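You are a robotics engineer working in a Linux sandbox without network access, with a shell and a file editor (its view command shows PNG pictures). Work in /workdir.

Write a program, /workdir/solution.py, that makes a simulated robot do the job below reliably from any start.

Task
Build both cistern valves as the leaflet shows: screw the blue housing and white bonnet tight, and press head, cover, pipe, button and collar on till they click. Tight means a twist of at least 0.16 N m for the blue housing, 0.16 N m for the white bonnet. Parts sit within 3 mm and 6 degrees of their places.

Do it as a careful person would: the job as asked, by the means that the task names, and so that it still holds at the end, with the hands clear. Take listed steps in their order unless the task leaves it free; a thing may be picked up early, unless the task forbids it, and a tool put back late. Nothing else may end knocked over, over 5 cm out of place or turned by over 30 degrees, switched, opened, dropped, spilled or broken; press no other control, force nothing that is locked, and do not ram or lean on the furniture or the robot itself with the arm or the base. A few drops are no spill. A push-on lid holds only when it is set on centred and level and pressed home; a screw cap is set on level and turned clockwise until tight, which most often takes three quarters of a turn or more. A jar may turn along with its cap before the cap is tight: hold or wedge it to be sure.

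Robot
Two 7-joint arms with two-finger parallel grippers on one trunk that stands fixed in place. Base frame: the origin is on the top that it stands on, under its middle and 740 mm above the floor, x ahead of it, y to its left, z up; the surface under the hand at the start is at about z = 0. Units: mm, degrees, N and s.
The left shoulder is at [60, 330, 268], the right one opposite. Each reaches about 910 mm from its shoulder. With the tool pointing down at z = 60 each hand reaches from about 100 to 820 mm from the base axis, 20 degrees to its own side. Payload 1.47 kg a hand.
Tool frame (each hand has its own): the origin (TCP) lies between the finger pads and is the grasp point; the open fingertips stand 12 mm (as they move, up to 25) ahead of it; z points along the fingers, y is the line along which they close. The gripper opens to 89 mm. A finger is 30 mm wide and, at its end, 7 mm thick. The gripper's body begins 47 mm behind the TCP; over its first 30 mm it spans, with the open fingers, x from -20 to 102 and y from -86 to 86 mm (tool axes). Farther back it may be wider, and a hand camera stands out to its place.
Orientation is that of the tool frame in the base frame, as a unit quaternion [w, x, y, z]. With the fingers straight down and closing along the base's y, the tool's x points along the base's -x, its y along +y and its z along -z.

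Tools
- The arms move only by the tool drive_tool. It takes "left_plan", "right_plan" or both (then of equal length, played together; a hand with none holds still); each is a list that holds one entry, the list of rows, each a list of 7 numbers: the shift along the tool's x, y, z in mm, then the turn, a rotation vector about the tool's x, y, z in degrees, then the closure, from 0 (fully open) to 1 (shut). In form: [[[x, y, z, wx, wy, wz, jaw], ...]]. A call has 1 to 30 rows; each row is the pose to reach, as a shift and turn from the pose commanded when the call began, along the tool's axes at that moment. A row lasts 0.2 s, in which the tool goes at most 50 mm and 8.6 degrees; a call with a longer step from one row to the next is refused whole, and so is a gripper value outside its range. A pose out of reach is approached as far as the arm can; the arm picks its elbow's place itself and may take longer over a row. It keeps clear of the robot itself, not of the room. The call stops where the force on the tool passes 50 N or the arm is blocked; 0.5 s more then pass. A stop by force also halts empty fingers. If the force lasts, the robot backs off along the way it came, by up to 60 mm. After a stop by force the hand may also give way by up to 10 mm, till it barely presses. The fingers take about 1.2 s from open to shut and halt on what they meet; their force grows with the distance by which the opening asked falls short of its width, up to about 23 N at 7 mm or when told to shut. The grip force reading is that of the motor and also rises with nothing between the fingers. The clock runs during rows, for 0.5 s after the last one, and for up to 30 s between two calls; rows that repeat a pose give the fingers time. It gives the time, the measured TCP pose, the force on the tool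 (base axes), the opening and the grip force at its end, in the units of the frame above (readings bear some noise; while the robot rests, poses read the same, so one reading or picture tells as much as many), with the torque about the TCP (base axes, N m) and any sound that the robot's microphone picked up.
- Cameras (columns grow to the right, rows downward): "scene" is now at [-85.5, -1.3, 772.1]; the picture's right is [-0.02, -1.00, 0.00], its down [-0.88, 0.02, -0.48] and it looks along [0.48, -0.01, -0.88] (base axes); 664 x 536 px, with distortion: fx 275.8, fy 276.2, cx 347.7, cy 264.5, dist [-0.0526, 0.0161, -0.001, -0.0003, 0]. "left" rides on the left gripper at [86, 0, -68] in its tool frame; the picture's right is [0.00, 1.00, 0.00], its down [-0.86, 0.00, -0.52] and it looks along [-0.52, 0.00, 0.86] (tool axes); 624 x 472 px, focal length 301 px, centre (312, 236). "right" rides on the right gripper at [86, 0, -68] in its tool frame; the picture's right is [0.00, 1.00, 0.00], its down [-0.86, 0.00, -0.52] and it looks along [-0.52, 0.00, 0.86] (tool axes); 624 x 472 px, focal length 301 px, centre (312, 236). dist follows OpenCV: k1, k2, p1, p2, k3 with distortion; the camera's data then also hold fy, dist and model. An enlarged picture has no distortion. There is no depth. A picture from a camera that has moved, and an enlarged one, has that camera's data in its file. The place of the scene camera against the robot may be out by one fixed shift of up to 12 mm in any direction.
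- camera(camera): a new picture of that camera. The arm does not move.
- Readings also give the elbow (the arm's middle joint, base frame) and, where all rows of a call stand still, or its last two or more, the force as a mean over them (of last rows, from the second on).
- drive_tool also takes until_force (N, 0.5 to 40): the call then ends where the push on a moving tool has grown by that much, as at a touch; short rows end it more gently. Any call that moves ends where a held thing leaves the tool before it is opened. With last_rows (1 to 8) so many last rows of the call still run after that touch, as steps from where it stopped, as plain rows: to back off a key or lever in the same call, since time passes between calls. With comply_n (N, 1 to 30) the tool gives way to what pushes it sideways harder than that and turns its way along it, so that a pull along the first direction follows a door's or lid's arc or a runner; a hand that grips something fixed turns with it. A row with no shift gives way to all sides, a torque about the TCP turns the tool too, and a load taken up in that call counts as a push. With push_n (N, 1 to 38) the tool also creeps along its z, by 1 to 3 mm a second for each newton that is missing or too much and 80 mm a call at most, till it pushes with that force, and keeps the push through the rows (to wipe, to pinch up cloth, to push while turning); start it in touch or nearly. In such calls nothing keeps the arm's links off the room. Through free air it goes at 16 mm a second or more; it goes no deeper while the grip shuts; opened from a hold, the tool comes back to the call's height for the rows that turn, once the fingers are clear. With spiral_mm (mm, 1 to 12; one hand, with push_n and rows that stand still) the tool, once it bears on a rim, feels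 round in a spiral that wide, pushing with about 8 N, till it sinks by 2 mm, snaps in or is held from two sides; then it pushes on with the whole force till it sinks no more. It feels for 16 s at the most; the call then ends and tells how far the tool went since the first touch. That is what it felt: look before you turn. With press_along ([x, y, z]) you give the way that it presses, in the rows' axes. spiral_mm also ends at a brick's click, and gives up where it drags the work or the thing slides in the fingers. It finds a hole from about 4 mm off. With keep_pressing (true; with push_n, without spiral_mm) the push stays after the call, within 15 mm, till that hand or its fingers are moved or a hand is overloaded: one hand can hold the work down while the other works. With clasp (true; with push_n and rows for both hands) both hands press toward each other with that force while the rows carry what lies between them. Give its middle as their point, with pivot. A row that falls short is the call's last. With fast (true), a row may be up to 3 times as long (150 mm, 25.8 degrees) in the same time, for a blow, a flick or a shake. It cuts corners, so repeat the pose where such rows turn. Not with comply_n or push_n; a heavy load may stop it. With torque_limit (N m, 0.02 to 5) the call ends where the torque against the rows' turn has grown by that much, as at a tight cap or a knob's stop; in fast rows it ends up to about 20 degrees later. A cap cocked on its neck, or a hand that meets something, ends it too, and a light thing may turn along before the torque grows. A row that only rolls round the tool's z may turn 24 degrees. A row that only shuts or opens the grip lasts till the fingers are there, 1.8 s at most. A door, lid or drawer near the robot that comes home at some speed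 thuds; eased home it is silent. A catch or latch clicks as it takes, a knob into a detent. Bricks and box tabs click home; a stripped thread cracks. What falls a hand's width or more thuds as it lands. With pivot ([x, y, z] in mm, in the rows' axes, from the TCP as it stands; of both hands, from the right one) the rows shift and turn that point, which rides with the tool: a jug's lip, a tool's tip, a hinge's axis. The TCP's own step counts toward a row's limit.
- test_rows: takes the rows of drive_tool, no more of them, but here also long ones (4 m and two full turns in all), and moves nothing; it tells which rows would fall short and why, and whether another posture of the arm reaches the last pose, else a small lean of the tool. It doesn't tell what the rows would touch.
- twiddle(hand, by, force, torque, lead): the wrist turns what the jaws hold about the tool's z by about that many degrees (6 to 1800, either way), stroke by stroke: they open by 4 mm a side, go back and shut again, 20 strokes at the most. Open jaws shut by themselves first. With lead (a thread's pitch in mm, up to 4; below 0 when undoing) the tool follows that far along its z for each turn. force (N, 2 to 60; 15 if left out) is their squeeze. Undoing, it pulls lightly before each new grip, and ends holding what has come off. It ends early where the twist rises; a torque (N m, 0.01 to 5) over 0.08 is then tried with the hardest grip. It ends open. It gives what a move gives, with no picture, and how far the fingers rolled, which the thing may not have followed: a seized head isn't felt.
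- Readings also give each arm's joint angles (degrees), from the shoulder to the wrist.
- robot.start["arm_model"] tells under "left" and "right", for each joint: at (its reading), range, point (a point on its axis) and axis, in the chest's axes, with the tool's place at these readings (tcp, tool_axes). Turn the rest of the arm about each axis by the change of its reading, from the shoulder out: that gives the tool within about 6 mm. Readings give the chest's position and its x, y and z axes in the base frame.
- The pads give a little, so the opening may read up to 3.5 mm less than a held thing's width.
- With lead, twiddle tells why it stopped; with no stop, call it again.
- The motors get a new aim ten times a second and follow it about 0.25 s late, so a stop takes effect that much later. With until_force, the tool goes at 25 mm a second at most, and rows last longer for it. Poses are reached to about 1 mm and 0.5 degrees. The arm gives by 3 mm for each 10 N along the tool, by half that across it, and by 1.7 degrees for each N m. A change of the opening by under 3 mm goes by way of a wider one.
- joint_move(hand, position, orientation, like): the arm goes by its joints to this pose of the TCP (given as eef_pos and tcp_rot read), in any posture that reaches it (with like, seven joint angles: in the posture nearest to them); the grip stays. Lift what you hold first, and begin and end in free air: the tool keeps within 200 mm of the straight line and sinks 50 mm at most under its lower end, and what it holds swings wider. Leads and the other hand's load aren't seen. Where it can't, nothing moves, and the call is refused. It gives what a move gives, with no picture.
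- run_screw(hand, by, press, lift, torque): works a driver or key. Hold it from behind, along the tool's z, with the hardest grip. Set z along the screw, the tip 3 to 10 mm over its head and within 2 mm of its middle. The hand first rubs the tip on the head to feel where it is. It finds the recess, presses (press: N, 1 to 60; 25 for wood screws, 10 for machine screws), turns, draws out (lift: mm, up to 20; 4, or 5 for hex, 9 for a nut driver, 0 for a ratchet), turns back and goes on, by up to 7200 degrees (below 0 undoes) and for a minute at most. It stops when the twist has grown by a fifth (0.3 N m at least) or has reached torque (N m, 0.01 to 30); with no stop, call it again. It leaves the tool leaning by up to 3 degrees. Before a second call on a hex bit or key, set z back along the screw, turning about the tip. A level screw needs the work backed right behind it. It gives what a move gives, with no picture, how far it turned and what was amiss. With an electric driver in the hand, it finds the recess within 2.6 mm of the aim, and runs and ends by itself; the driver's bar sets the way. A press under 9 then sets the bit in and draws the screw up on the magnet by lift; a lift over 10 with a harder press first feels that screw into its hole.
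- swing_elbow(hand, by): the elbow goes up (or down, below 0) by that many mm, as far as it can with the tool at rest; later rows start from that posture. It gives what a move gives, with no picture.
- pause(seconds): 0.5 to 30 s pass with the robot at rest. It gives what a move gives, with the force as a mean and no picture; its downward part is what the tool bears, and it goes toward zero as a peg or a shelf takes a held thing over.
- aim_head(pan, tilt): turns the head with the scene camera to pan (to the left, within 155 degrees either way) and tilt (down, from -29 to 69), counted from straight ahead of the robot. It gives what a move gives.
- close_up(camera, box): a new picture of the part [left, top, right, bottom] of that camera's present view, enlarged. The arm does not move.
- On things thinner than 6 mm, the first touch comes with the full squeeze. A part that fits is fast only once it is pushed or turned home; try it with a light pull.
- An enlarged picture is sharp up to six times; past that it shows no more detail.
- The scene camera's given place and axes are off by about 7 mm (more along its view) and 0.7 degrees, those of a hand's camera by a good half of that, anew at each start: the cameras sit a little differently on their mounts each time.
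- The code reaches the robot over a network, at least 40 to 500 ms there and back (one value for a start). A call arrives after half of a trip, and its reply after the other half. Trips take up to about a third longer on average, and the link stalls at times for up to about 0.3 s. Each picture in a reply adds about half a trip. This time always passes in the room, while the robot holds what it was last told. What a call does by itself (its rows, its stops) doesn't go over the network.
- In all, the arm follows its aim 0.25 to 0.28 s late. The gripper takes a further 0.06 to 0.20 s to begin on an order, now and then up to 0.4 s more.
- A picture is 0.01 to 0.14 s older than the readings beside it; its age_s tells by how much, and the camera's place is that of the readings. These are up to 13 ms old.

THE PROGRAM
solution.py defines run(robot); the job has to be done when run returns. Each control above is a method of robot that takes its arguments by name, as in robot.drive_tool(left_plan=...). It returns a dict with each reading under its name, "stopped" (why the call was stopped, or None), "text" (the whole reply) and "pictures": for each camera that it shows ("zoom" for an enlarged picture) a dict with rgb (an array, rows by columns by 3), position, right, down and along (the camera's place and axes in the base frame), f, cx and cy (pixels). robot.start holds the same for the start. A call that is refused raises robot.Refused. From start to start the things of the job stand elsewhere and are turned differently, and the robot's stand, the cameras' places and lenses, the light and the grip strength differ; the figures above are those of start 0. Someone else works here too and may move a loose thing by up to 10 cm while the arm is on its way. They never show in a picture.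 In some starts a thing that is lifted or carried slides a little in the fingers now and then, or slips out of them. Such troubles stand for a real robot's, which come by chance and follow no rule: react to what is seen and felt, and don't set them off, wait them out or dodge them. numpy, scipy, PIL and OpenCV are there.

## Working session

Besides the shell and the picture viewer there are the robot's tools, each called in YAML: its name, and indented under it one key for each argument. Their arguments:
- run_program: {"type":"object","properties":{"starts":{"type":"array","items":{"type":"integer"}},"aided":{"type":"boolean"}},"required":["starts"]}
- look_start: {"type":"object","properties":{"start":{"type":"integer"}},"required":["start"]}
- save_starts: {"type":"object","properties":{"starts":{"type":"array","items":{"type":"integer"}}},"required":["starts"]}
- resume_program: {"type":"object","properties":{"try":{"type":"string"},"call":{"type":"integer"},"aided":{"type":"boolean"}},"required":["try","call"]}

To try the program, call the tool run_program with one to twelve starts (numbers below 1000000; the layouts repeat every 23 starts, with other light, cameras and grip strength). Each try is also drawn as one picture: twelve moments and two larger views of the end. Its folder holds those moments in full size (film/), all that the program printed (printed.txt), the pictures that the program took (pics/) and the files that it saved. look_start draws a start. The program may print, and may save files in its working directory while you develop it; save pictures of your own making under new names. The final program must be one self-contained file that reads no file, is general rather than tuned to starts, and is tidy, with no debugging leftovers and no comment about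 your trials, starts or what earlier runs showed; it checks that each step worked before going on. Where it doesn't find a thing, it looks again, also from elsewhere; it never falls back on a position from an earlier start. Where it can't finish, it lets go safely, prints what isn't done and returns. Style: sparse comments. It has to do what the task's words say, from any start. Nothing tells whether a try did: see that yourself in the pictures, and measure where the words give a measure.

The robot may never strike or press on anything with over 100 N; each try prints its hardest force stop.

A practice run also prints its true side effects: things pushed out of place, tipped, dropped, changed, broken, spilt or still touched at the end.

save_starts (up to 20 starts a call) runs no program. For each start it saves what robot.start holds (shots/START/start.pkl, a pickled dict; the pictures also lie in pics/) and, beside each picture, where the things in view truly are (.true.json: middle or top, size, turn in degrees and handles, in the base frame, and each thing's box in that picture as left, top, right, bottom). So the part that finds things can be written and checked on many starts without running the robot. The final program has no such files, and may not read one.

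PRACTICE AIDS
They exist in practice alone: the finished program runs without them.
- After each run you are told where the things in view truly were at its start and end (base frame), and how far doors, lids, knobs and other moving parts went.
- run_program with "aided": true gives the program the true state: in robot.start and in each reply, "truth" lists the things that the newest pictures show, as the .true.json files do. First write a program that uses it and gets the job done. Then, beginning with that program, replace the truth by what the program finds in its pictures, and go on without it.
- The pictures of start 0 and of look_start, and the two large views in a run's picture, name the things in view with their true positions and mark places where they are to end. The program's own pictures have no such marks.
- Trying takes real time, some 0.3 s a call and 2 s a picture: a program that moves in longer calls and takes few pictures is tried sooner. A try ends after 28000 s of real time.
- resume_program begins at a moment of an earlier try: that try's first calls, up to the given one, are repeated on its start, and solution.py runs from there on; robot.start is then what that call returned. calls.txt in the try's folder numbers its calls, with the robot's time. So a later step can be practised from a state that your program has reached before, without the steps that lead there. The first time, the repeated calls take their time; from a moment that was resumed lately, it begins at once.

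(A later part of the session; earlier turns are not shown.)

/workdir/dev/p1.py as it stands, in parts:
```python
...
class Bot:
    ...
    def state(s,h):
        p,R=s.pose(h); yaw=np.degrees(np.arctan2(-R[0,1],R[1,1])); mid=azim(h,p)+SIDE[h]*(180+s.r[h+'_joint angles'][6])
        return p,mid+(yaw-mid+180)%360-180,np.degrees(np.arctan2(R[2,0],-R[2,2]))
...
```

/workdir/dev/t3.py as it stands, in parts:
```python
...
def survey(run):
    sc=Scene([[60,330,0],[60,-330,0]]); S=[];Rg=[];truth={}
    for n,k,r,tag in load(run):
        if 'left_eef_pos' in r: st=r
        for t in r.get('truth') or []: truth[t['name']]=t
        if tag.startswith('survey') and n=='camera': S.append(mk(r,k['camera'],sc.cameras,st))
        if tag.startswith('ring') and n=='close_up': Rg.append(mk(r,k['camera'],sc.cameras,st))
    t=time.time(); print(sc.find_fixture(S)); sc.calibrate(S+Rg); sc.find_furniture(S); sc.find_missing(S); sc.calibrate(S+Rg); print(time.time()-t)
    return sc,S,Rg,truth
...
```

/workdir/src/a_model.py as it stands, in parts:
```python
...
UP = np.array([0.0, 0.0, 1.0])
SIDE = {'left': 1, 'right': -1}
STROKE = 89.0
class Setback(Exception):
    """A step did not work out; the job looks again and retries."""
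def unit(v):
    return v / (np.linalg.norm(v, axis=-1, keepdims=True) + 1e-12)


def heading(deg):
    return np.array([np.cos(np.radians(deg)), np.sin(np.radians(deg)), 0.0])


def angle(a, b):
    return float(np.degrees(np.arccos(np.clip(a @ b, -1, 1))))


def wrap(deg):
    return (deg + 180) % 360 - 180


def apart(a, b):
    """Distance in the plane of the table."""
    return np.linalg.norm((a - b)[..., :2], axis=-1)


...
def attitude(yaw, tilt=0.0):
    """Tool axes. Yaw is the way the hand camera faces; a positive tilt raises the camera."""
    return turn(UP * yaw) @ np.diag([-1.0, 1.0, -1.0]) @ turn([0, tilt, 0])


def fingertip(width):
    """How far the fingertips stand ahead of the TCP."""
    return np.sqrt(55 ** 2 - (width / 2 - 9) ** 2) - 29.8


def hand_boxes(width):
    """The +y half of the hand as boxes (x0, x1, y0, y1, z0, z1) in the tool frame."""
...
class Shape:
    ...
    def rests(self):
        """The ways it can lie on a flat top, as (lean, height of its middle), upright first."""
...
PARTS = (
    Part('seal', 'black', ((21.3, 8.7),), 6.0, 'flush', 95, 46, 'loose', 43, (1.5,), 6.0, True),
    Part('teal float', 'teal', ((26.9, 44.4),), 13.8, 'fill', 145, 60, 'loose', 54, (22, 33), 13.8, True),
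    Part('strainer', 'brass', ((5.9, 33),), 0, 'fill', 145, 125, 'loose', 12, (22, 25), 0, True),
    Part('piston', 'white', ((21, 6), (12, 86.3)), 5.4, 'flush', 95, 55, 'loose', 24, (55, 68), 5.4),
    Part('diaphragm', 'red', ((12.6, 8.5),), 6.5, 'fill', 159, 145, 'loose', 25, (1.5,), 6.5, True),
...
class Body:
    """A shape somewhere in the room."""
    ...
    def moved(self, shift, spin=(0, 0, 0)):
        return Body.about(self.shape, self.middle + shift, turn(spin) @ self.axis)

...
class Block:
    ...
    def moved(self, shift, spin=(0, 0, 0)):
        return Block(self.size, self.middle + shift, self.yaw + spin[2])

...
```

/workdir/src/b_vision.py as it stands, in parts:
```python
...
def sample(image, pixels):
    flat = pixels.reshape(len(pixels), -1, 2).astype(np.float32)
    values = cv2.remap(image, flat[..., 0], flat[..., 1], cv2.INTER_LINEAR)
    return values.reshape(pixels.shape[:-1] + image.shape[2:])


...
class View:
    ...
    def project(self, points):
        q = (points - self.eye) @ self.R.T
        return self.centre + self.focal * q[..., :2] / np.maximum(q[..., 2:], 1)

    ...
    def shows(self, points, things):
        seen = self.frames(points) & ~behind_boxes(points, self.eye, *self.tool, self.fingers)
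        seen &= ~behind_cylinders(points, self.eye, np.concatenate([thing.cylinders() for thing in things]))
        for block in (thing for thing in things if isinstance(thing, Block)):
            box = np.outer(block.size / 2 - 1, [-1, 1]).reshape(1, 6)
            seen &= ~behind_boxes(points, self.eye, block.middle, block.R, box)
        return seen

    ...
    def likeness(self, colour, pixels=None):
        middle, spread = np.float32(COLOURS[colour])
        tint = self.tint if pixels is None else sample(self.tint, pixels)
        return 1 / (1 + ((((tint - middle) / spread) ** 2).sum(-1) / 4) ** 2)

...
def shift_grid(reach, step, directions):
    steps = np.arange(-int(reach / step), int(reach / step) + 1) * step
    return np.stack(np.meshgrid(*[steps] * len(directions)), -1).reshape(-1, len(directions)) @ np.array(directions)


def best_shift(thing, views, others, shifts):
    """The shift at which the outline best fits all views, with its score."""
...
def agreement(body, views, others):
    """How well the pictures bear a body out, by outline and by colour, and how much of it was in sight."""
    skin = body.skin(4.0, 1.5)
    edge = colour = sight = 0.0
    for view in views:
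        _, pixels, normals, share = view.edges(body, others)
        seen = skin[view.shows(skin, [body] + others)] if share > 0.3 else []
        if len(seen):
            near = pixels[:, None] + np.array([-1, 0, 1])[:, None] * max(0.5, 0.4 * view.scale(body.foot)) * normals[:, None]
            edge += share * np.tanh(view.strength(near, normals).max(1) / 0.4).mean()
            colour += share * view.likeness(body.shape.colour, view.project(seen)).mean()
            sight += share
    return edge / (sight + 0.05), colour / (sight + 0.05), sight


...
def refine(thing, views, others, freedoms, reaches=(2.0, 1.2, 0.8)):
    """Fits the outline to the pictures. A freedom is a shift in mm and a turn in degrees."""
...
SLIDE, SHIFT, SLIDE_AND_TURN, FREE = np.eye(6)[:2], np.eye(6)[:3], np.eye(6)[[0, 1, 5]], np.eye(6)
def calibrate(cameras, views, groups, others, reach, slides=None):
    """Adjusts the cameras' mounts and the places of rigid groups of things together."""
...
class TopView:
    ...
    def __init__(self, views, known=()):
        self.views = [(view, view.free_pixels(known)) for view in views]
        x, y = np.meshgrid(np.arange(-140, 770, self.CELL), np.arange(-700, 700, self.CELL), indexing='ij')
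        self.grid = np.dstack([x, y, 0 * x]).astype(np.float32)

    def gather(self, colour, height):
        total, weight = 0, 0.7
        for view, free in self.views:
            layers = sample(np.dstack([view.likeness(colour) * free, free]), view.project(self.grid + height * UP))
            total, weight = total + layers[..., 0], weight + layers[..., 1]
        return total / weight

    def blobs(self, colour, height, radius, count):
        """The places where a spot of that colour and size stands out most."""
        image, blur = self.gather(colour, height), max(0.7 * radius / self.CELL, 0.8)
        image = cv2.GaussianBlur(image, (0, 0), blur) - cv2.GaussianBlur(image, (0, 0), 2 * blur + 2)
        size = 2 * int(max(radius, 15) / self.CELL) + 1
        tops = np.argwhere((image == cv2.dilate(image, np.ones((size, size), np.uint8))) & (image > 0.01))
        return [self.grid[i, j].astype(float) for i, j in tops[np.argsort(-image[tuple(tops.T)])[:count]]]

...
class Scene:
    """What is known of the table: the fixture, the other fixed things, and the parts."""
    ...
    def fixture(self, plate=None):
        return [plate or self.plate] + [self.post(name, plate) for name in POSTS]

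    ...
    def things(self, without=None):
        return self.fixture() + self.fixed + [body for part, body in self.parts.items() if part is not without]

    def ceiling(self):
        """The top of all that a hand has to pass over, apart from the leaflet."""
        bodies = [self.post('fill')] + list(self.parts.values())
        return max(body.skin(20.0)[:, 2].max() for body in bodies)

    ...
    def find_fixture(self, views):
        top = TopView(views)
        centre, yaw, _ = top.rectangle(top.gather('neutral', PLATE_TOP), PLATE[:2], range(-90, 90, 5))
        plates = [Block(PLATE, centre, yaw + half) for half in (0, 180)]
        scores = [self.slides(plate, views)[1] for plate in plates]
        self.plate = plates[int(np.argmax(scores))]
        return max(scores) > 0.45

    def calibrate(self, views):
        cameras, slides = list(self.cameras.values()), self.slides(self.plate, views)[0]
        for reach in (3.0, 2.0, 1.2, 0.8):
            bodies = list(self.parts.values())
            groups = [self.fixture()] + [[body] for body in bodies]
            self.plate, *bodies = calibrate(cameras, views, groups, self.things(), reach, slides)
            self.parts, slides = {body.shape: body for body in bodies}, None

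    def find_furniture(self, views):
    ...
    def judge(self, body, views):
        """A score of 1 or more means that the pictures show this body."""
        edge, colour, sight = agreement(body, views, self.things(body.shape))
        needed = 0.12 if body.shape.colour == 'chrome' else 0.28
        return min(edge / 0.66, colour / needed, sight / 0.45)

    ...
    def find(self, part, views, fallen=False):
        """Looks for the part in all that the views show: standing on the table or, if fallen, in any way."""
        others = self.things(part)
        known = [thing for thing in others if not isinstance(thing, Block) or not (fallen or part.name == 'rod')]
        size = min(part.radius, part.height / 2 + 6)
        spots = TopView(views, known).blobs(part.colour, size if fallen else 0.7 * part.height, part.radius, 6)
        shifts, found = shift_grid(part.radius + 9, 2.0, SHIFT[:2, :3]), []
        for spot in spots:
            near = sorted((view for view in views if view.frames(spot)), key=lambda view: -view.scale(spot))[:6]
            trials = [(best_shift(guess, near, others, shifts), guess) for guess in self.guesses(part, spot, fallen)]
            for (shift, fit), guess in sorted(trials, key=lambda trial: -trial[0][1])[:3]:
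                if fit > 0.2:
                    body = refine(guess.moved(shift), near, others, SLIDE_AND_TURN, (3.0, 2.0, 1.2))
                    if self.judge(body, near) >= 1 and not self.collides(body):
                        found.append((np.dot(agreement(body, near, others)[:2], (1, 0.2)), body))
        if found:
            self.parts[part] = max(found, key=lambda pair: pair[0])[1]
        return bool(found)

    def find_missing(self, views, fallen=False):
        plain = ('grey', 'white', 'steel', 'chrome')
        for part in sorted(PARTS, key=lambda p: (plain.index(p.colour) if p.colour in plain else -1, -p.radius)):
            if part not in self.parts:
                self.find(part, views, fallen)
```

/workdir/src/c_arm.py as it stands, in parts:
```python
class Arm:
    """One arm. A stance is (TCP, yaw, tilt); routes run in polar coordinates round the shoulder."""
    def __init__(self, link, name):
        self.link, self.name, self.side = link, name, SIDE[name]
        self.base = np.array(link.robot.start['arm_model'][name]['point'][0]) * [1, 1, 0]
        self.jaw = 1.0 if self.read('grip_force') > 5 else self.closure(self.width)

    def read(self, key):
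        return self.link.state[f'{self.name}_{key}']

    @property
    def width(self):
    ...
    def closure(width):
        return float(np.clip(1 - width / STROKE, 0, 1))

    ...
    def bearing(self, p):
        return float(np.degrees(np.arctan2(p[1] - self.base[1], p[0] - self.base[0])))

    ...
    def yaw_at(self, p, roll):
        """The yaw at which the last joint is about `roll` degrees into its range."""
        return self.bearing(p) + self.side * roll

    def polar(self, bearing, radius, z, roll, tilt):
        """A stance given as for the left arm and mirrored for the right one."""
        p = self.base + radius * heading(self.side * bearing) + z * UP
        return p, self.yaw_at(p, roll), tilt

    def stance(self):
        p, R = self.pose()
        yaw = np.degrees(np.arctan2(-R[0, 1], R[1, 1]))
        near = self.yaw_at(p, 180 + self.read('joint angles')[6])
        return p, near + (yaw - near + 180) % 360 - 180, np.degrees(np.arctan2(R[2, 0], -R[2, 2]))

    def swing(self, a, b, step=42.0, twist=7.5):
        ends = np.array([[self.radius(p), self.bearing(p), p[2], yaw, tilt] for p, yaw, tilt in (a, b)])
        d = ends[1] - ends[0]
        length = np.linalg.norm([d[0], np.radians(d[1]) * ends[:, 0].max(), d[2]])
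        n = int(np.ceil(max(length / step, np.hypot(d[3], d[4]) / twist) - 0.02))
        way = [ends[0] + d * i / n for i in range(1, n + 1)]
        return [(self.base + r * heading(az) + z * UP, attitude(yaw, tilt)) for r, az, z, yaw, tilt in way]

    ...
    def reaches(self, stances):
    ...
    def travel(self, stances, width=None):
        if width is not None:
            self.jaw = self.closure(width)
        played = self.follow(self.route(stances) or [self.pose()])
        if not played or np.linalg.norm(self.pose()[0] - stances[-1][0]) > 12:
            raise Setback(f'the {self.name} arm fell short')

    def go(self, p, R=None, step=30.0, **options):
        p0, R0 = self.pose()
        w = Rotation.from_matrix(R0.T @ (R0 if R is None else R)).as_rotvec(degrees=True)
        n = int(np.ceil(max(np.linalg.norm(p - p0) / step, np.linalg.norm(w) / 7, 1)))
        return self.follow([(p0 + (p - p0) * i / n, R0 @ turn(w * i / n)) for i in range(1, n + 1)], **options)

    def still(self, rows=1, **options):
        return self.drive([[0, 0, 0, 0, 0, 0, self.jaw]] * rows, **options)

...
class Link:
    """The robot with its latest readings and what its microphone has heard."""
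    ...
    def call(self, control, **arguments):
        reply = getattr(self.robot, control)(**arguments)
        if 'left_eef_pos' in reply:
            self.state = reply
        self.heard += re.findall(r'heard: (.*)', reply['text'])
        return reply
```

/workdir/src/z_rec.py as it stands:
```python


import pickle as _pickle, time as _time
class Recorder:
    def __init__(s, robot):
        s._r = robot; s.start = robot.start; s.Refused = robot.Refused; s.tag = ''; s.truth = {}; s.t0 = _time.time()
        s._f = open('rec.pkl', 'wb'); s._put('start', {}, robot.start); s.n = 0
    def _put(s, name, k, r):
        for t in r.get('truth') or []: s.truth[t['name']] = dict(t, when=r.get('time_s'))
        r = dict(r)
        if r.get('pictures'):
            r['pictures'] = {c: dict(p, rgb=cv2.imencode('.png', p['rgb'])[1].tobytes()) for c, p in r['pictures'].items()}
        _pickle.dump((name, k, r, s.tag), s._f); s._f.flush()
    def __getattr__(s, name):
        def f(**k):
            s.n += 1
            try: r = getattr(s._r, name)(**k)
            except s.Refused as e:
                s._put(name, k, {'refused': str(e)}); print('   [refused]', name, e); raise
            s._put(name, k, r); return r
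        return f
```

View /tmp/m.png

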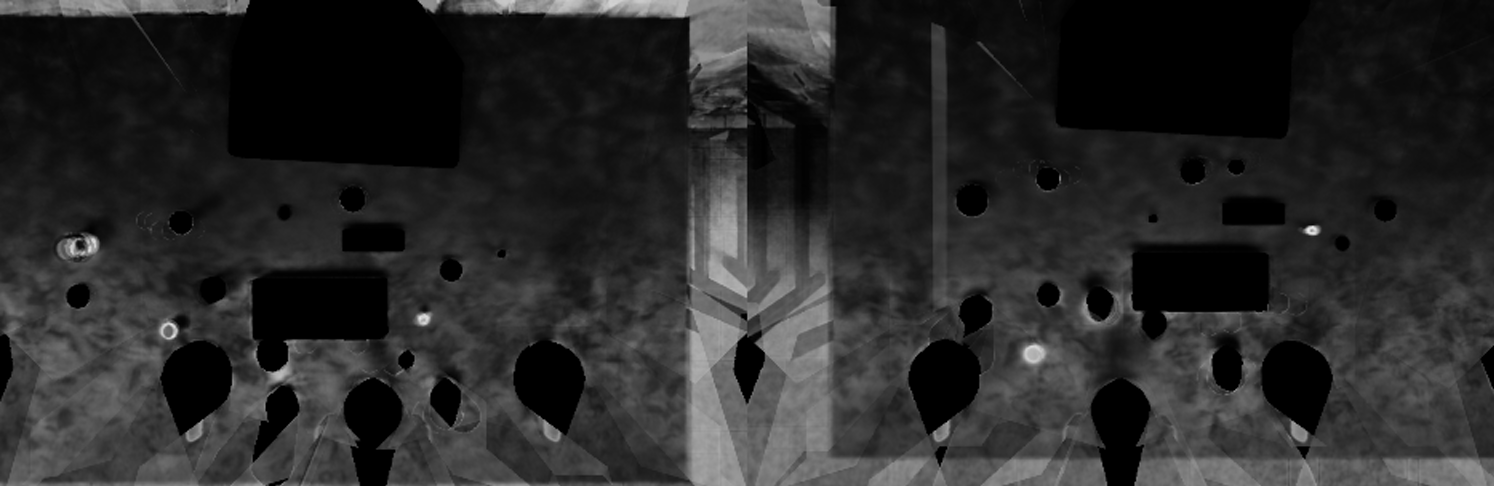

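```bash
cd /workdir/src && python3 - <<'EOF'
s=open('b_vision.py').read()
s=s.replace("flat = pixels.reshape(len(pixels), -1, 2).astype(np.float32)","flat = np.clip(pixels, -10, 3000).reshape(len(pixels), -1, 2).astype(np.float32)")
s=s.replace('''        image = cv2.GaussianBlur(image, (0, 0), blur) - cv2.GaussianBlur(image, (0, 0), 2 * blur + 2)
''','''        image = cv2.GaussianBlur(image, (0, 0), blur)
        image = cv2.morphologyEx(image, cv2.MORPH_TOPHAT, np.ones((int(radius * 3.5 / self.CELL) + 5,) * 2, np.uint8))
''')
s=s.replace("total, weight = 0, 0.7","total, weight = 0, 1.0")
s=s.replace("np.arange(-140, 770, self.CELL)","np.arange(-140, 750, self.CELL)")
s=s.replace("part.radius, 6)","part.radius, 8)")
s=s.replace('''        needed = 0.12 if body.shape.colour == 'chrome' else 0.28
        return min(edge / 0.66, colour / needed, sight / 0.45)''','''        shiny = body.shape.colour in ('chrome', 'steel')
        return min(edge / (0.55 if shiny else 0.62), colour / (0.12 if shiny else 0.25), sight / 0.45)''')
open('b_vision.py','w').write(s)
EOF
cat > d_plan.py <<'EOF'


@dataclass(frozen=True, eq=False)
class Hold:
    """A part between the fingers: its foot in the tool frame, and the tilt at which it is upright."""
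    arm: Arm
    part: Part
    foot: np.ndarray
    lean: float

    @property
    def axis(self):
        return attitude(0, self.lean).T @ UP

    def body(self, pose=None):
        p, R = pose or self.arm.pose()
        return Body(self.part, p + R @ self.foot, R @ self.axis)

    def stance(self, foot, yaw, tip=0.0):
        """The stance that has the part's foot there and its top tipped by `tip` toward the yaw."""
        tilt = wrap(self.lean + tip)
        return foot - attitude(yaw, tilt) @ self.foot, yaw, tilt

    def seen_at(self, body):
        p, R = self.arm.pose()
        middle, axis = R.T @ (body.middle - p) * [1, 0, 1], unit(R.T @ body.axis * [1, 0, 1])
        return replace(self, foot=middle - axis * self.part.height / 2, lean=np.degrees(np.arctan2(axis[0], -axis[2])))


@dataclass(frozen=True)
class Move:
    """A stance for picking or placing, with the opening that fits there."""
    hold: Hold
    stance: tuple
    opening: float
    goal: str = ''


def pose_of(stance):
    return stance[0], attitude(*stance[1:])


def hand_gap(cloud, pose, width):
    """The least distance from the hand to a cloud of points; below zero inside it."""
    q = (cloud[apart(cloud, pose[0] - 100 * pose[1][:, 2]) < 230] - pose[0]) @ pose[1]
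    q[:, 1] = abs(q[:, 1])
    q = q[(q[:, 2] < 55) & (q[:, 1] < 115)]
    if not len(q):
        return 30.0
    boxes = hand_boxes(width)
    out = np.maximum(boxes[:, 0::2] - q[:, None], q[:, None] - boxes[:, 1::2])
    return min(float((np.linalg.norm(np.maximum(out, 0), axis=2) + np.minimum(out.max(2), 0)).min()), 30.0)


def body_gap(cloud, body):
    q = (cloud - body.foot) @ body.frame.T
    out = np.maximum(np.hypot(q[:, 0], q[:, 1]) - body.shape.radius, abs(q[:, 2] - body.shape.height / 2) - body.shape.height / 2)
    return float(out.min())


def hand_drop(tilt, width):
    """How far the lowest corner of the hand hangs under the TCP."""
    boxes, R = hand_boxes(width), attitude(0, tilt)
    return -float(((boxes[:, :2] * R[2, 0]).min(1) + (boxes[:, 4:] * R[2, 2]).min(1)).min())


def cheapest(options, assess, accept):
    """Best-first search: `assess` adds to an option's cost or rules it out, `accept` has the last word."""
    heap = [(cost, i, False, option) for i, (cost, option) in enumerate(options)]
    heapq.heapify(heap)
    while heap:
        cost, i, assessed, option = heapq.heappop(heap)
        if assessed and accept(option):
            return option
        if not assessed and (result := assess(option)):
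            heapq.heappush(heap, (cost + result[0], i, True, result[1]))
    return None


class Planner:
    ROLLS = range(20, 341, 10)

    def __init__(self, scene, arms, part):
        self.scene, self.arms, self.part = scene, arms, part
        self.things = scene.things(part)
        self.skins = [(thing, thing.skin()) for thing in self.things]
        self.cloud = np.concatenate([skin for _, skin in self.skins])
        self.ceiling, self.refusals = scene.ceiling(), []

    def strain(self, arm, stance):
        """A cost for stances near the limits of the arm; None beyond them."""
        p, R = pose_of(stance)
        wrist = p - 247 * R[:, 2]
        radius, reach = arm.radius(wrist), np.linalg.norm(wrist - arm.base - 268 * UP)
        if radius < 165 or reach > 740 or wrist[2] < 110 or abs(arm.bearing(p)) > 150:
            return None
        roll = arm.side * (stance[1] - arm.bearing(p))
        crowding = max(0, 150 - arm.radius(p + R @ [100, 0, -80])) / 30
        return max(0, 250 - radius) / 25 + max(0, reach - 560) / 50 + abs(roll - 110) / 200 + crowding

    def way(self, arm, stance, hold=None):
        """Stances from the present one, over everything, down to the given one."""
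        def raised(p, yaw, tilt, extra):
            below = hand_drop(tilt, 18)
            if hold:
                below = max(below, -hold.body((0 * p, attitude(yaw, tilt))).skin(20.0)[:, 2].min())
            top = np.array([p[0], p[1], max(self.ceiling + 25 + extra + below, p[2])])
            if arm.radius(p) > 225:
                return [(top, yaw, tilt)]
            clear = arm.base + 235 * heading(arm.bearing(p)) + top[2] * UP
            return [(np.array([p[0], p[1], max(p[2], 100)]), yaw, tilt), (clear, yaw, tilt)]

        for extra in (0, 50, 110):
            stances = raised(*arm.stance(), extra) + raised(*stance, extra)[::-1]
            poses = [pose for a, b in zip(stances, stances[1:]) for pose in arm.swing(a, b, 30, 15) if pose[0][2] > 140]
            if all(hand_gap(self.cloud, pose, 70) > 4 and (not hold or body_gap(self.cloud, hold.body(pose)) > 6) for pose in poses):
                break
        return stances + [stance]

    def reachable(self, arm, stance, hold=None):
        alike = [s for a, s in self.refusals if a is arm and apart(s[0], stance[0]) < 25 and abs(s[1] - stance[1]) < 16 and abs(s[2] - stance[2]) < 6]
        if alike or len(self.refusals) > 70:
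            return False
        if arm.reaches(self.way(arm, stance, hold)):
            return True
        self.refusals.append((arm, stance))
        return False

    def room(self, hold, stance, cloud, mating=None):
        """The cost of a stance's closeness to other things, and the opening to use there."""
        pose, width = pose_of(stance), self.part.width
        if stance[0][2] - hand_drop(stance[2], width) < 0.7:
            return None
        if mating is not None and min(hand_gap(mating, pose, w) for w in (width, width + 8)) < 0.6:
            return None
        options = []
        for extra in (16, 8):
            gap = min(hand_gap(cloud, pose, w) for w in (width, width + extra))
            if gap > 1.2:
                options.append((0.25 * max(0, 12 - gap) + max(0, 4 - gap) + (extra < 16), width + extra))
            if gap > 12:
                break
        return min(options, default=None)

    def upright_holds(self, arm):
        part = self.part
        top = next(top for _, _, top in part.sections if top > part.grips[0] + 1)
        for lean in (0, -12, 12, -22, 22, -31, 31):
            for rank, grip in enumerate(part.grips):
                for x in (0, -5, 5, -9, 9):
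                    height = grip + 15 * abs(np.sin(np.radians(lean))) + x * np.sin(np.radians(lean))
                    foot = np.array([x, 0, fingertip(part.width)]) - height * attitude(0, lean).T @ UP
                    if top - height > 3.5:
                        yield abs(lean) / 12 + 0.8 * rank + abs(x) / 8 + 0.6 * max(0, 7 - top + height), Hold(arm, part, foot, lean)

    def fallen_holds(self, arm, tips):
        part = self.part
        low, top = next((low, top) for _, low, top in part.sections if top > part.grips[0] + 1)
        for lean in {round(wrap(tilt - tip)) for tilt in (-33, -20, 0, 20, 40, 50, 57, 64) for tip in tips}:
            for share in (0.15, 0.5, 0.7, 0.85):
                for x in (0, -6, 6, -11, 11):
                    for depth in (1, 3, 7, 12):
                        height = low + share * (top - low)
                        foot = np.array([x, 0, fingertip(part.width) - depth]) - height * attitude(0, lean).T @ UP
                        cost = abs(share - 0.55) * 2 + abs(x) / 8 + (12 - depth) / 4
                        yield cost, Hold(arm, part, foot, lean)

    def headings(self, arm, body):
        """The (yaw, tip) pairs at which the fingers close across the body's axis."""
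        if not 4 < body.lean < 176:
            return [(arm.yaw_at(body.foot, roll), 180.0 * round(body.lean / 180)) for roll in self.ROLLS]
        way = np.degrees(np.arctan2(body.axis[1], body.axis[0]))
        rolls = [(arm.side * (way + half - arm.bearing(body.foot))) % 360 for half in (0, 180)]
        return [(arm.yaw_at(body.foot, roll), s * body.lean) for roll, s in zip(rolls, (1, -1)) if 8 < roll < 352]

    def poses_for(self, hold, goal):
        """The (tip, height of the foot) at which this hold can put the part down for that goal."""
        if goal == 'post':
            return [(0.0, self.part.seat)] if -36 < hold.lean < 92 else []
        poses = []
        for lean, height in self.part.rests():
            if (lean < 1) if goal == 'stand' else (78 < lean < 100):
                for tip in {lean, -lean}:
                    z = height - np.cos(np.radians(lean)) * self.part.height / 2
                    p, _, tilt = hold.stance(z * UP, 0, tip)
                    if -37 < tilt < 66 and p[2] - hand_drop(tilt, self.part.width) > 1:
                        poses.append((tip, z))
        return poses

    def free_spots(self, arm):
        """Bare places in the middle of the table that suit this arm and the one nearest the post."""
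        post = self.scene.post(self.part.post).foot
        other = min(self.arms, key=lambda a: abs(a.radius(post) - 380))
        spots = [np.array([x, y, 0.0]) for x in range(160, 521, 30) for y in range(-420, 421, 30)]
        rated = []
        for spot in spots:
            gap = apart(self.cloud[::3], spot).min() - self.part.radius
            if gap > 30:
                rated.append((max(0, 90 - gap) / 15 + sum(max(0, abs(a.radius(spot) - 400) - 90) / 40 for a in (arm, other)), len(rated), spot))
        return [(cost, spot) for cost, _, spot in sorted(rated)[:12]]

    def placing(self, hold, goal, held=True):
        arm, part, mating, cloud = hold.arm, self.part, None, self.cloud
        if goal == 'post':
            axis = self.scene.post(part.post).foot * [1, 1, 0]
            own = np.array([isinstance(thing, Body) and apart(thing.foot, axis) < 5 for thing, _ in self.skins])
            mating, cloud = (np.concatenate([skin for (_, skin), pick in zip(self.skins, side) if pick]) for side in (own, ~own))
        options = []
        for spot_cost, spot in [(0, axis)] if goal == 'post' else self.free_spots(arm):
            for tip, z in self.poses_for(hold, goal):
                for roll in self.ROLLS:
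                    yaw = arm.yaw_at(spot, roll)
                    foot = spot + z * UP - heading(yaw) * np.sin(np.radians(tip)) * part.height / 2
                    stance = hold.stance(foot, yaw, tip)
                    if (strain := self.strain(arm, stance)) is not None:
                        options.append((spot_cost + strain, stance))

        def assess(stance):
            room = self.room(hold, stance, cloud, mating)
            return room and (room[0], Move(hold, stance, room[1], goal))

        return cheapest(options, assess, lambda move: self.reachable(arm, move.stance, hold if held else None))

    def picking(self, body, goal, arms=None):
        """The best grasp of the body from which it can go on to the goal."""
        own, post, options, dead_ends = body.skin(3.0), self.scene.post(self.part.post).foot, [], set()
        for arm in arms or self.arms:
            headings = self.headings(arm, body)
            holds = self.upright_holds(arm) if body.lean < 35 else self.fallen_holds(arm, {tip for _, tip in headings})
            onward = max(0, 250 - arm.radius(post)) / 30 + max(0, arm.radius(post) - 520) / 60
            for cost, hold in holds:
                if self.poses_for(hold, goal):
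                    for yaw, tip in headings[::1 if body.lean < 35 or len(headings) < 3 else 3]:
                        stance = hold.stance(body.foot, yaw, tip)
                        if -37 < stance[2] < 66 and (strain := self.strain(arm, stance)) is not None:
                            options.append((cost + strain + onward, (hold, stance)))

        def assess(option):
            hold, stance = option
            room = hold not in dead_ends and self.room(hold, stance, self.cloud)
            if room and hand_gap(own, pose_of(stance), self.part.width + 4) > 0.5:
                return room[0], Move(hold, stance, room[1], goal)

        def accept(move):
            if move.hold in dead_ends or not self.reachable(move.hold.arm, move.stance):
                return False
            if self.placing(move.hold, goal, held=False):
                return True
            dead_ends.add(move.hold)
            return False

        self.refusals = []
        return cheapest(options, assess, accept)
EOF
cat > e_job.py <<'EOF'


# Stances as (bearing, radius, height, roll, tilt).
PARK = (50, 380, 340, 120, 0)
SURVEY = ((-40, 450, 360, 40, 15), (10, 400, 360, 20, 15), (-15, 380, 360, 105, 15),
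          (30, 330, 360, 150, 15), (-45, 310, 360, 225, 15), (-20, 400, 360, 280, 15))
SECOND_SURVEY = ((35, 420, 330, 30, 20), (-10, 520, 340, 60, 20), (-35, 560, 340, 120, 20), (-60, 420, 330, 170, 20),
                 (-65, 290, 320, 260, 10), (0, 300, 320, 180, 10), (60, 300, 320, 140, 10))
TIGHT = 0.22
THREAD_PITCH, THREAD_LENGTH = 3.0, 9.0


class Job:
    def __init__(self, robot):
        self.link = Link(robot)
        self.arms = [Arm(self.link, name) for name in SIDE]
        self.scene = Scene([arm.base for arm in self.arms])
        self.hold, self.last_seen, self.secured = None, {}, set()

    # Looking

    def look(self, arm, points=None):
        """A picture from the hand camera, enlarged on the points if there are any."""
        camera, pose = self.scene.cameras[arm.name], arm.pose()
        if points is None:
            picture = self.link.call('camera', camera=arm.name)['pictures'][arm.name]
        else:
            picture = self.link.call('close_up', camera=arm.name, box=arm.frame(points))['pictures']['zoom']
        return View(picture, camera, pose, arm.width)

    def close_look(self, arm, body, margin=12.0):
        return self.look(arm, np.concatenate([body.skin(15.0) + shift for shift in margin * np.r_[np.eye(3), -np.eye(3)]]))

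    def survey(self, stances, arms):
        views = []
        for arm in arms:
            self.make_way(arm)
            for stance in stances:
                way = arm.over(arm.polar(*stance), 320)
                if arm.reaches(way):
                    arm.travel(way, STROKE)
                    views.append(self.look(arm))
        return views

    def circle(self, arm, spot, height, rolls=(250, 140, 30), points=None):
        """Pictures of a place from several sides."""
        self.make_way(arm)
        views = []
        for roll in sorted(rolls, reverse=arm.read('joint angles')[6] > -40):
            yaw = arm.yaw_at(spot, roll)
            p = spot * [1, 1, 0] - 25 * heading(yaw) + height * UP
            p += heading(arm.bearing(p)) * (np.clip(arm.radius(p), 260, 600) - arm.radius(p))
            way = arm.over((p, yaw, 0), height)
            if arm.reaches(way):
                arm.travel(way, STROKE)
                views.append(self.look(arm, points))
        return views

    def nearest_arm(self, point):
        return min(self.arms, key=lambda arm: abs(arm.radius(point) - 330))

    def explore(self):
        scene, views = self.scene, []
        for stances in (SURVEY, SECOND_SURVEY):
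            views += self.survey(stances, self.arms)
            if scene.find_fixture(views):
                break
        else:
            raise Setback('the fixture was not found')
        outline = np.concatenate([thing.skin(20.0) for thing in scene.fixture()])
        outline += 25 * unit(outline - scene.plate.middle)
        close = [view for arm in self.arms[::-1] for view in self.circle(arm, scene.plate.middle, 290, points=outline)]
        scene.calibrate(views + close)
        scene.find_furniture(views)
        scene.find_missing(views)
        if len(scene.parts) < len(PARTS):
            views += self.survey(SECOND_SURVEY, self.arms)
            scene.find_missing(views)
        scene.calibrate(views + close)

    def lose(self, part, where):
        self.scene.parts.pop(part, None)
        self.last_seen[part] = where

    def search(self, part):
        """Looks for a part round the place where it was last seen, and then everywhere."""
        scene, views = self.scene, []
        spot = self.last_seen.get(part, scene.plate.middle)
        arms = sorted(self.arms, key=lambda arm: arm is not self.nearest_arm(spot))
        for more in (lambda: self.circle(arms[0], spot, 310), lambda: self.survey(SURVEY, arms), lambda: self.survey(SECOND_SURVEY, arms)):
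            views += more()
            if scene.find(part, views) or scene.find_on_post(part, views) or scene.find(part, views, fallen=True):
                return
        raise Setback(f'the {part.name} was not found')

    def check_neighbours(self, arm, part):
        """Finds again any loose part that is no longer where it stood."""
        scene, view = self.scene, self.look(arm)
        gone = [body for other, body in scene.parts.items() if other is not part and other not in scene.fitted and scene.denies(body, view)]
        for body in gone:
            self.lose(body.shape, body.middle)
        for body in gone:
            self.search(body.shape)
        if gone:
            raise Setback('things have been moved')

    def inspect(self, arm, part):
        """Whether the part sits in its place; notes where it is."""
        scene = self.scene
        region = np.concatenate([scene.home(part, z).skin(15.0) for z in (part.seat - 10, part.seat + 25)])
        region += 10 * unit((region - scene.home(part).foot) * [1, 1, 0])
        views = [self.look(arm, region)]
        if not (scene.find_on_post(part, views) and scene.is_home(part)):
            views += self.circle(arm, scene.home(part).foot, scene.ceiling() + 65, points=region)
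            if not scene.find_on_post(part, views):
                self.lose(part, scene.home(part).foot)
        return scene.is_home(part)

    # Moving

    def park(self, arm):
        stance = arm.polar(*PARK)
        if np.linalg.norm(arm.pose()[0] - stance[0]) > 15:
            self.rise(arm)
            arm.travel(arm.over(stance, 300))
        if abs(arm.read('joint angles')[2]) > 40:
            arm.straighten()

    def make_way(self, arm):
        for other in self.arms:
            if other is not arm:
                self.park(other)
        self.rise(arm)

    def rise(self, arm):
        p, yaw, tilt = arm.stance()
        if self.scene.plate and p[2] < self.scene.ceiling() + 40 + hand_drop(tilt, 18):
            arm.travel(Planner(self.scene, self.arms, None).climb(arm, (p, yaw, tilt)))

    def gripping(self, hold):
        return abs(hold.arm.width - hold.part.width + 0.8) < 3.2

    def keep(self):
        """Makes sure that the part is still between the fingers."""
        hold = self.hold
        if not self.gripping(hold) or not self.gripping(hold) if False else not self.gripping(hold):
            raise Setback(f'the {hold.part.name} has left the fingers')

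    def release(self, opening):
        hold, self.hold = self.hold, None
        self.scene.parts[hold.part] = hold.body()
        hold.arm.grip(opening)

    def withdraw(self, arm, part):
        """Straight up, till the fingers are over the part and whatever it sits on."""
        body, (p, _, tilt) = self.scene.parts[part], arm.stance()
        top = max(thing.skin(20.0)[:, 2].max() for thing in self.scene.things() if isinstance(thing, Body) and apart(thing.middle, body.middle) < 8)
        arm.go(p + UP * max(top + 15 + hand_drop(tilt, 18) - p[2], 15))

    # Picking and placing

    def pick(self, move, planner):
        hold, scene = move.hold, self.scene
        arm, part, (p, yaw, tilt) = hold.arm, hold.part, move.stance
        body = scene.parts[part]
        for other in self.arms:
            if other is not arm:
                self.park(other)
        rise = max(body.skin(20.0)[:, 2].max() + 15 - p[2] + hand_drop(tilt, 18), 35)
        if arm.radius(p) < 200:
            rise = min(rise, 70)
        arm.travel(planner.way(arm, (p + rise * UP, yaw, tilt)), move.opening)
        self.check_neighbours(arm, part)
        seen = scene.confirm(body, self.close_look(arm, body, 18))
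        if not seen:
            self.lose(part, body.middle)
            raise Setback(f'the {part.name} is not where it was')
        scene.parts[part] = seen
        if np.linalg.norm(seen.middle - body.middle) > 3.5 or angle(seen.axis, body.axis) > 6:
            raise Setback(f'the {part.name} has shifted')
        p, R = p + seen.middle - body.middle, attitude(yaw, tilt)
        if not arm.go(p + 12 * UP, R, step=20) or not arm.go(p + 2 * UP, R, until_force=12):
            raise Setback(f'the hand met something beside the {part.name}')
        arm.go(p, R)
        arm.grip(0)
        self.hold = hold.seen_at(seen)
        del scene.parts[part]
        self.keep()

    def check_hold(self):
        """Measures how the part sits in the fingers. Returns whether it has slid."""
        self.keep()
        hold = self.hold
        seen = self.scene.track(hold.body(), self.close_look(hold.arm, hold.body(), 16), hold.arm.pose()[1])
        if seen:
            self.hold = hold.seen_at(seen)
        return bool(seen)

    def carry(self, goal, gap):
        """Brings the held part over its goal, `gap` short of it. Returns the final move."""
        arm, part = self.hold.arm, self.hold.part
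        planner = Planner(self.scene, self.arms, part)
        for _ in range(4):
            move = planner.placing(self.hold, goal)
            if not move:
                raise Setback(f'the {part.name} cannot be put down from this grip')
            p, yaw, tilt = move.stance
            over = (p + gap * UP, yaw, tilt)
            arm.travel([over] if apart(arm.pose()[0], p) < 12 and arm.pose()[0][2] > p[2] + gap - 25 else planner.way(arm, over, self.hold))
            if not self.check_hold():
                return move
        raise Setback(f'the {part.name} keeps sliding')

    def set_down(self, goal):
        move = self.carry(goal, 20)
        arm, (p, R) = move.hold.arm, pose_of(move.stance)
        arm.go(p - 1.5 * UP, R, step=4, until_force=3)
        self.keep()
        self.release(move.opening)
        self.withdraw(arm, move.hold.part)

    def press(self, force, **options):
        arm = self.hold.arm
        arm.still(1 if options else 4, push_n=force, press_along=(arm.pose()[1].T @ -UP).tolist(), **options)
        self.keep()

    def lower(self, height):
        """Slides the held part down its post until its foot is at that height or it will go no farther."""
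        hold = self.hold
        arm, axis = hold.arm, self.scene.home(hold.part).foot
        _, yaw, _ = arm.stance()
        for _ in range(4):
            before = hold.body().foot[2]
            arm.go(*pose_of(hold.stance(axis * [1, 1, 0] + (height - 0.5) * UP, yaw)), step=5, until_force=5)
            self.keep()
            if hold.body().foot[2] < height + 2.5:
                return True
            self.press(7, spiral_mm=3)
            if hold.body().foot[2] < height + 2.5:
                return True
            if hold.body().foot[2] > before - 1.5:
                return False
        return False

    def fit(self, started=False):
        """Puts the held part on its post and lets go."""
        arm, part = self.hold.arm, self.hold.part
        opening = part.width + 10
        if not started:
            move = self.carry('post', part.entry - part.seat + 16)
            p, R = pose_of(move.stance)
            opening = move.opening
            arm.go(p + (part.entry - part.seat + 4) * UP, R)
        self.link.heard.clear()
        if not self.lower(part.seat + THREAD_LENGTH * (part.joint == 'screw')):
            raise Setback(f'the {part.name} did not go on')
        if part.joint == 'click':
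            for force in (9, 13, 17):
                if not self.link.heard:
                    self.press(force)
            if self.link.heard:
                self.secured.add(part)
        if part.joint == 'screw' and abs(self.hold.lean) < 3 and arm is self.screwing_arm(part, arm):
            self.tighten()
        self.release(max(opening, arm.width))
        self.withdraw(arm, part)
        self.inspect(arm, part)

    def screwing_arm(self, part, favourite=None):
        post = self.scene.home(part).foot
        return favourite if favourite and 260 < favourite.radius(post) < 600 else self.nearest_arm(post)

    def tighten(self):
        arm, part = self.hold.arm, self.hold.part
        for _ in range(4):
            reply = self.link.call('twiddle', hand=arm.name, by=720, force=20, torque=TIGHT, lead=THREAD_PITCH)
            arm.jaw = arm.closure(arm.width)
            if 'torque asked' in reply['text']:
                self.secured.add(part)
            if 'stopped' in reply['text']:
                return

    # The job

    def step(self, part):
        scene = self.scene
        if part not in scene.parts:
            self.search(part)
        body, planner = scene.parts[part], Planner(scene, self.arms, part)
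        if scene.is_started(part):
            arms = [self.screwing_arm(part)] if part.joint == 'screw' else None
            move = planner.picking(body, 'post', arms)
            if move:
                self.pick(move, planner)
                return self.fit(started=True)
        can_stand = part.height < 10 * part.radius
        goals = ['post'] * (body.lean < 35 or not can_stand) + ['stand'] * can_stand + ['lie'] * (body.lean >= 35)
        for goal in goals:
            if move := planner.picking(body, goal):
                self.pick(move, planner)
                return self.fit() if goal == 'post' else self.set_down(goal)
        raise Setback(f'no grip on the {part.name} was found')

    def recover(self):
        """Gets the hands empty and clear after a setback."""
        if self.hold:
            hold = self.hold
            hold.arm.still(3)
            if self.gripping(hold):
                for goal in ('stand', 'lie'):
                    try:
                        return self.set_down(goal)
                    except Setback:
                        if not self.gripping(hold):
                            break
            self.hold = None
            self.lose(hold.part, hold.body().middle)
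            hold.arm.grip(hold.part.width + 10)
        for arm in self.arms:
            self.rise(arm)

    def done(self, part):
        return self.scene.is_home(part) and (part.joint == 'loose' or part in self.secured)

    def build(self, part):
        for _ in range(12):
            if self.done(part):
                self.scene.fitted.append(part)
                return True
            try:
                self.step(part)
            except Setback as setback:
                print(f'{setback}; trying again')
                self.recover()
        return False

    def run(self):
        try:
            self.explore()
            for part in PARTS:
                if not self.build(part):
                    break
        except Setback as setback:
            print(setback)
        for arm in self.arms:
            self.park(arm)
        left = [part.name for part in PARTS if part not in self.scene.fitted]
        print('Not done: ' + ', '.join(left) if left else 'Both valves are built.')


def run(robot):
    Job(robot).run()
EOF
python3 - <<'EOF'
s=open('e_job.py').read()
s=s.replace("if not self.gripping(hold) or not self.gripping(hold) if False else not self.gripping(hold):","if not self.gripping(hold):")
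open('e_job.py','w').write(s)

s=open('d_plan.py').read()
a=s.index("    def way(self"); b=s.index("            poses = [pose for a, b")
s=s[:a]+'''    def climb(self, arm, stance, hold=None, extra=0):
        """Stances that lead from this one up over everything, and away from the arm's own base."""
        p, yaw, tilt = stance
        below = hand_drop(tilt, 18)
        if hold:
            below = max(below, -hold.body((0 * p, attitude(yaw, tilt))).skin(20.0)[:, 2].min())
        top = max(self.ceiling + 25 + extra + below, p[2])
        if arm.radius(p) > 210:
            return [(np.array([p[0], p[1], top]), yaw, tilt)]
        outside = arm.base + 225 * heading(arm.bearing(p)) + top * UP
        return [(np.array([p[0], p[1], max(p[2], 130)]), yaw, tilt), (outside, yaw, tilt)]

    def way(self, arm, stance, hold=None):
        """Stances from the present one, over everything, down to the given one."""
        for extra in (0, 50, 110):
            stances = self.climb(arm, arm.stance(), hold, extra) + self.climb(arm, stance, hold, extra)[::-1]
'''+s[b:]
open('d_plan.py','w').write(s)

s=open('c_arm.py').read()
s=s.replace('''    def still(self''','''    def straighten(self):
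        """Brings the elbow back over the line from the shoulder to the hand."""
        q = self.read('joint angles')
        like = [-self.side * self.bearing(self.pose()[0]), -20, 0, q[3], 0, 80, q[6]]
        try:
            self.link.call('joint_move', hand=self.name, position=self.read('eef_pos'), orientation=self.read('tcp_rot'), like=like)
        except self.link.robot.Refused:
            pass

    def frame(self, points):
        """The box of the hand camera's picture that holds the points."""
        p, R = self.pose()
        q = ((points - p) @ R - self.eye) @ self.lens.T
        pixels = self.size / 2 + self.focal * q[:, :2] / np.maximum(q[:, 2:], 10)
        low, high = pixels.min(0), pixels.max(0)
        size = self.size * np.clip(((high - low + 16) / self.size).max(), 0.25, 1)
        corner = np.clip((low + high - size) / 2, 0, self.size - size)
        return [int(v) for v in (*corner, *(corner + size))]

    def still(self''')
s=s.replace('''self.closure(self.width)

    def read''','''self.closure(self.width)
        picture, (p, R) = link.robot.start['pictures'].get(name) or link.call('camera', camera=name)['pictures'][name], self.pose()
        self.eye, self.lens = (picture['position'] - p) @ R, np.array([picture[k] for k in ('right', 'down', 'along')]) @ R
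        self.focal, self.size = picture['f'], np.array(picture['rgb'].shape[1::-1])

    def read''',1)
open('c_arm.py','w').write(s)

s=open('b_vision.py').read()
s+='''
    def denies(self, body, view):
        """Whether the picture shows bare table where the body should be."""
        edge, _, sight = agreement(body, [view], self.things(body.shape))
        if sight < 0.8 or edge > 0.3:
            return False
        skin = body.skin(4.0, 1.5)
        return view.likeness('table', view.project(skin[view.shows(skin, self.things())])).mean() > 0.6

    def confirm(self, body, view):
        """The body as a close picture shows it, or None."""
        others = self.things(body.shape)
        shift, _ = best_shift(body, [view], others, shift_grid(12, 0.8, SHIFT[:2, :3]))
        body = refine(body.moved(shift), [view], others, SLIDE if not 4 < body.lean < 176 else SLIDE_AND_TURN, (1.5, 1.0, 0.7))
        return body if self.judge(body, [view]) >= 0.85 else None

    def track(self, body, view, tool):
        """A held body's new place if it has slid or swung in the fingers, else None."""
        freedoms = np.array([[*tool[:, 0], 0, 0, 0], [*tool[:, 2], 0, 0, 0], [0, 0, 0, *tool[:, 1]]])
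        near = refine(body, [view], [], freedoms, (1.0, 0.7))
        trials = [body.moved(0, tool[:, 1] * swing) for swing in range(-24, 25, 4)]
        trials = [(best_shift(trial, [view], [], shift_grid(18, 1.0, freedoms[:2, :3])), trial) for trial in trials]
        (shift, _), trial = max(trials, key=lambda trial: trial[0][1])
        far = refine(trial.moved(shift), [view], [], freedoms, (1.5, 1.0, 0.7))
        held, close, best = (agreement(b, [view], [])[0] for b in (body, near, far))
        seen = far if best > close + 0.05 else near
        slid = np.linalg.norm(seen.foot - body.foot) > 1.5 or angle(seen.axis, body.axis) > 2.5
        return seen if slid and max(close, best) > max(held + 0.15, 0.5) else None

    def find_on_post(self, part, views):
        home, others = self.home(part), self.things(part)
        across = shift_grid(2.0, 1.0, SHIFT[:2, :3]) * (1 if len(views) > 1 else 0.4)
        trials = []
        for rise in np.arange(-3, part.entry - part.seat + 8, 8.0):
            body = home.moved(rise * UP)
            shift, fit = best_shift(body, views, others, (across[:, None] + np.arange(8)[:, None] * UP).reshape(-1, 3))
            trials.append((fit, body.moved(shift)))
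        body = max(trials, key=lambda trial: trial[0])[1]
        body = refine(body, views, others, FREE if len(views) > 1 else SHIFT[2:], (1.5, 1.0, 0.7))
        if found := self.judge(body, views) >= 0.85:
            self.parts[part] = body
        return found

    def is_home(self, part):
        body = self.parts.get(part)
        return bool(body) and np.linalg.norm(body.middle - self.home(part).middle) < 2.6 and body.lean < 4.5

    def is_started(self, part):
        """Whether the part is on its post and square with it."""
        body = self.parts[part]
        return apart(body.middle, self.home(part).foot) < 3.5 and body.lean < 4.5 and body.foot[2] < part.entry - 3
'''
open('b_vision.py','w').write(s)
EOF
cat > z_dbg.py <<'EOF'


def _fmt(x):
    if isinstance(x, Body): return f'<{x.shape.name} {x.foot.round(1).tolist()} lean {x.lean:.1f}>'
    if isinstance(x, Hold): return f'<hold {x.arm.name} {x.foot.round(1).tolist()} {x.lean:.1f}>'
    if isinstance(x, Move): return f'<move {x.goal} {_fmt(x.hold)} {_fmt(x.stance)} open {x.opening}>'
    if isinstance(x, (Part, Arm)): return x.name
    if isinstance(x, np.ndarray): return str(x.round(1).tolist()) if x.size < 7 else 'arr'
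    if isinstance(x, (float, np.floating)): return f'{x:.2f}'
    if isinstance(x, (tuple, list)): return '(' + ' '.join(_fmt(y) for y in x) + ')' if len(x) < 5 else f'[{len(x)}]'
    if isinstance(x, (View, Planner)): return '.'
    return str(x)
_TN = {'seal':'black flush seal','piston':'white piston','yellow':'yellow float','teal':'teal float','diaphragm':'red diaphragm','strainer':'brass strainer','housing':'blue housing','head':'grey valve head','button':'chrome push button','collar':'button collar','bonnet':'white bonnet','cover':'green cover','pipe':'purple refill pipe','spring':'button spring','rod':'orange push rod'}
_S = dict(depth=0, rec=None, job=None, out=None)
def _log(*a):
    if _S['out']: print(f"{_S['rec'].n:4d} {_S['job'].link.state['time_s']:6.1f}" + ' ' * _S['depth'], *a, file=_S['out'], flush=True)
def _truth(part):
    t = _S['rec'].truth.get(_TN[part.name.split()[0]])
    return '' if not t else f" TRUE {t['centre'][:2]} z{t['foot_top_z']} tilt {t['tilt']}"
def _wrap(cls, name, before=False):
    f = getattr(cls, name)
    def g(self, *a, **k):
        if before: _log('>', name, *map(_fmt, a), k or '')
        _S['depth'] += 1; t = _time.time()
        try: r = f(self, *a, **k)
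        except Setback as e:
            _S['depth'] -= 1; _log('!', name, e); raise
        _S['depth'] -= 1; extra = ''; job = _S['job']
        if name in ('confirm', 'track'):
            extra = ' ag' + _fmt(agreement(r or a[0], [a[1]], self.things(a[0].shape) if name == 'confirm' else [])) + _truth(a[0].shape); a = a[:1]
        if name in ('find', 'find_on_post'):
            b = self.parts.get(a[0]); extra = (_fmt(b) + ' ag' + _fmt(agreement(b, a[1], self.things(a[0]))) if b else '') + _truth(a[0])
        if name in ('press', 'lower', 'pick', 'tighten') and job.hold:
            arm = job.hold.arm; extra = f"{_fmt(job.hold.body())} F{arm.read('contact_force')} w{arm.width} g{arm.read('grip_force')}"
        if name == 'calibrate': extra = ' '.join(str(c.mount.round(2).tolist()) for c in self.cameras.values()) + _fmt(self.plate.middle) + _fmt(self.plate.yaw)
        if name in ('picking', 'placing'): extra = f'refusals {len(self.refusals)}'
        if not before or extra or r is not None: _log('<' if before else '=', name, *([] if before else map(_fmt, a)), '->', _fmt(r), extra, f'({_time.time() - t:.0f}s)' if _time.time() - t > 3 else '')
        return r
    setattr(cls, name, g)
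for _n in 'build search pick set_down fit tighten recover circle survey'.split(): _wrap(Job, _n, True)
for _n in 'press lower'.split(): _wrap(Job, _n)
for _n in 'find find_on_post confirm track calibrate find_fixture'.split(): _wrap(Scene, _n)
for _n in 'picking placing'.split(): _wrap(Planner, _n)
_wrap(Arm, 'straighten')
_call = Link.call
def _call2(self, control, **k):
    r = _call(self, control, **k)
    if _S['out']:
        lines = [l for l in r['text'].split('\n') if not l.startswith(('left', 'right', 'chest', 'head', 'time_s', 'taken')) and 'every row is in' not in l]
        if lines and control not in ('camera', 'close_up'): _log('#', control, ' | '.join(lines)[:260])
    return r
Link.call = _call2
def run(robot):
    rec = Recorder(robot); job = Job(rec); _S.update(rec=rec, job=job, out=open('log.txt', 'w'))
    try: job.run()
    except Exception:
        import traceback; _log(traceback.format_exc()); raise
    _log('END', [p.name for p in PARTS if p not in job.scene.fitted], f'real {_time.time() - rec.t0:.0f}')
EOF
cat > ../mk.sh <<'EOF'
#!/bin/sh
cd /workdir/src
if [ "$1" = final ]; then cat a_model.py b_vision.py c_arm.py d_plan.py e_job.py > ../solution.py
else cat a_model.py b_vision.py c_arm.py d_plan.py e_job.py z_rec.py z_dbg.py $2 > ../solution.py; fi
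cd .. && python3 -c "import solution" && wc -l solution.py
EOF
chmod +x ../mk.sh; cd ..; ./mk.sh; python3 dev/t3.py runs/014_start3 runs/014_start8 | tail -n +2
```

```text
1551 solution.py
True
21.360407829284668
[194.73  99.52  14.65] [319.94  -0.44  11.  ] -0.020586508739656346 [472.02  56.63   0.  ]
seal:0.4/0.97/0.51 teal float:0.3/0.97/0.48 strainer:0.3/0.91/0.66 piston:0.8/0.90/0.79 diaphragm:1.1/0.96/0.85 yellow float:0.4/0.93/0.63 bonnet:0.8/0.94/0.88 housing:0.9/0.94/0.69 cover:0.7/0.89/0.64 head:0.7/0.86/0.75 pipe:1.1/0.83/0.56 rod:0.5/0.92/0.67 spring:0.8/0.68/0.74 button:0.9/0.73/0.52 collar:MISSING
True
32.33513402938843
[ 243.9  -149.86   14.65] [ 368.89 -249.87   11.  ] -0.20688189371387206 [529.02 -96.37   0.  ]
seal:1.0/0.96/0.61 teal float:1.5/0.95/0.51 strainer:1.1/0.80/0.76 piston:1.0/0.88/0.89 diaphragm:1.7/0.95/0.84 yellow float:1.7/0.89/0.56 bonnet:1.5/0.95/0.89 housing:1.7/0.90/0.74 cover:2.0/0.94/0.70 head:1.6/0.93/0.83 pipe:1.6/0.89/0.87 rod:1.1/0.92/0.72 spring:1.1/0.76/0.74 button:1.9/0.63/0.74 collar:1.3/0.84/0.63
```

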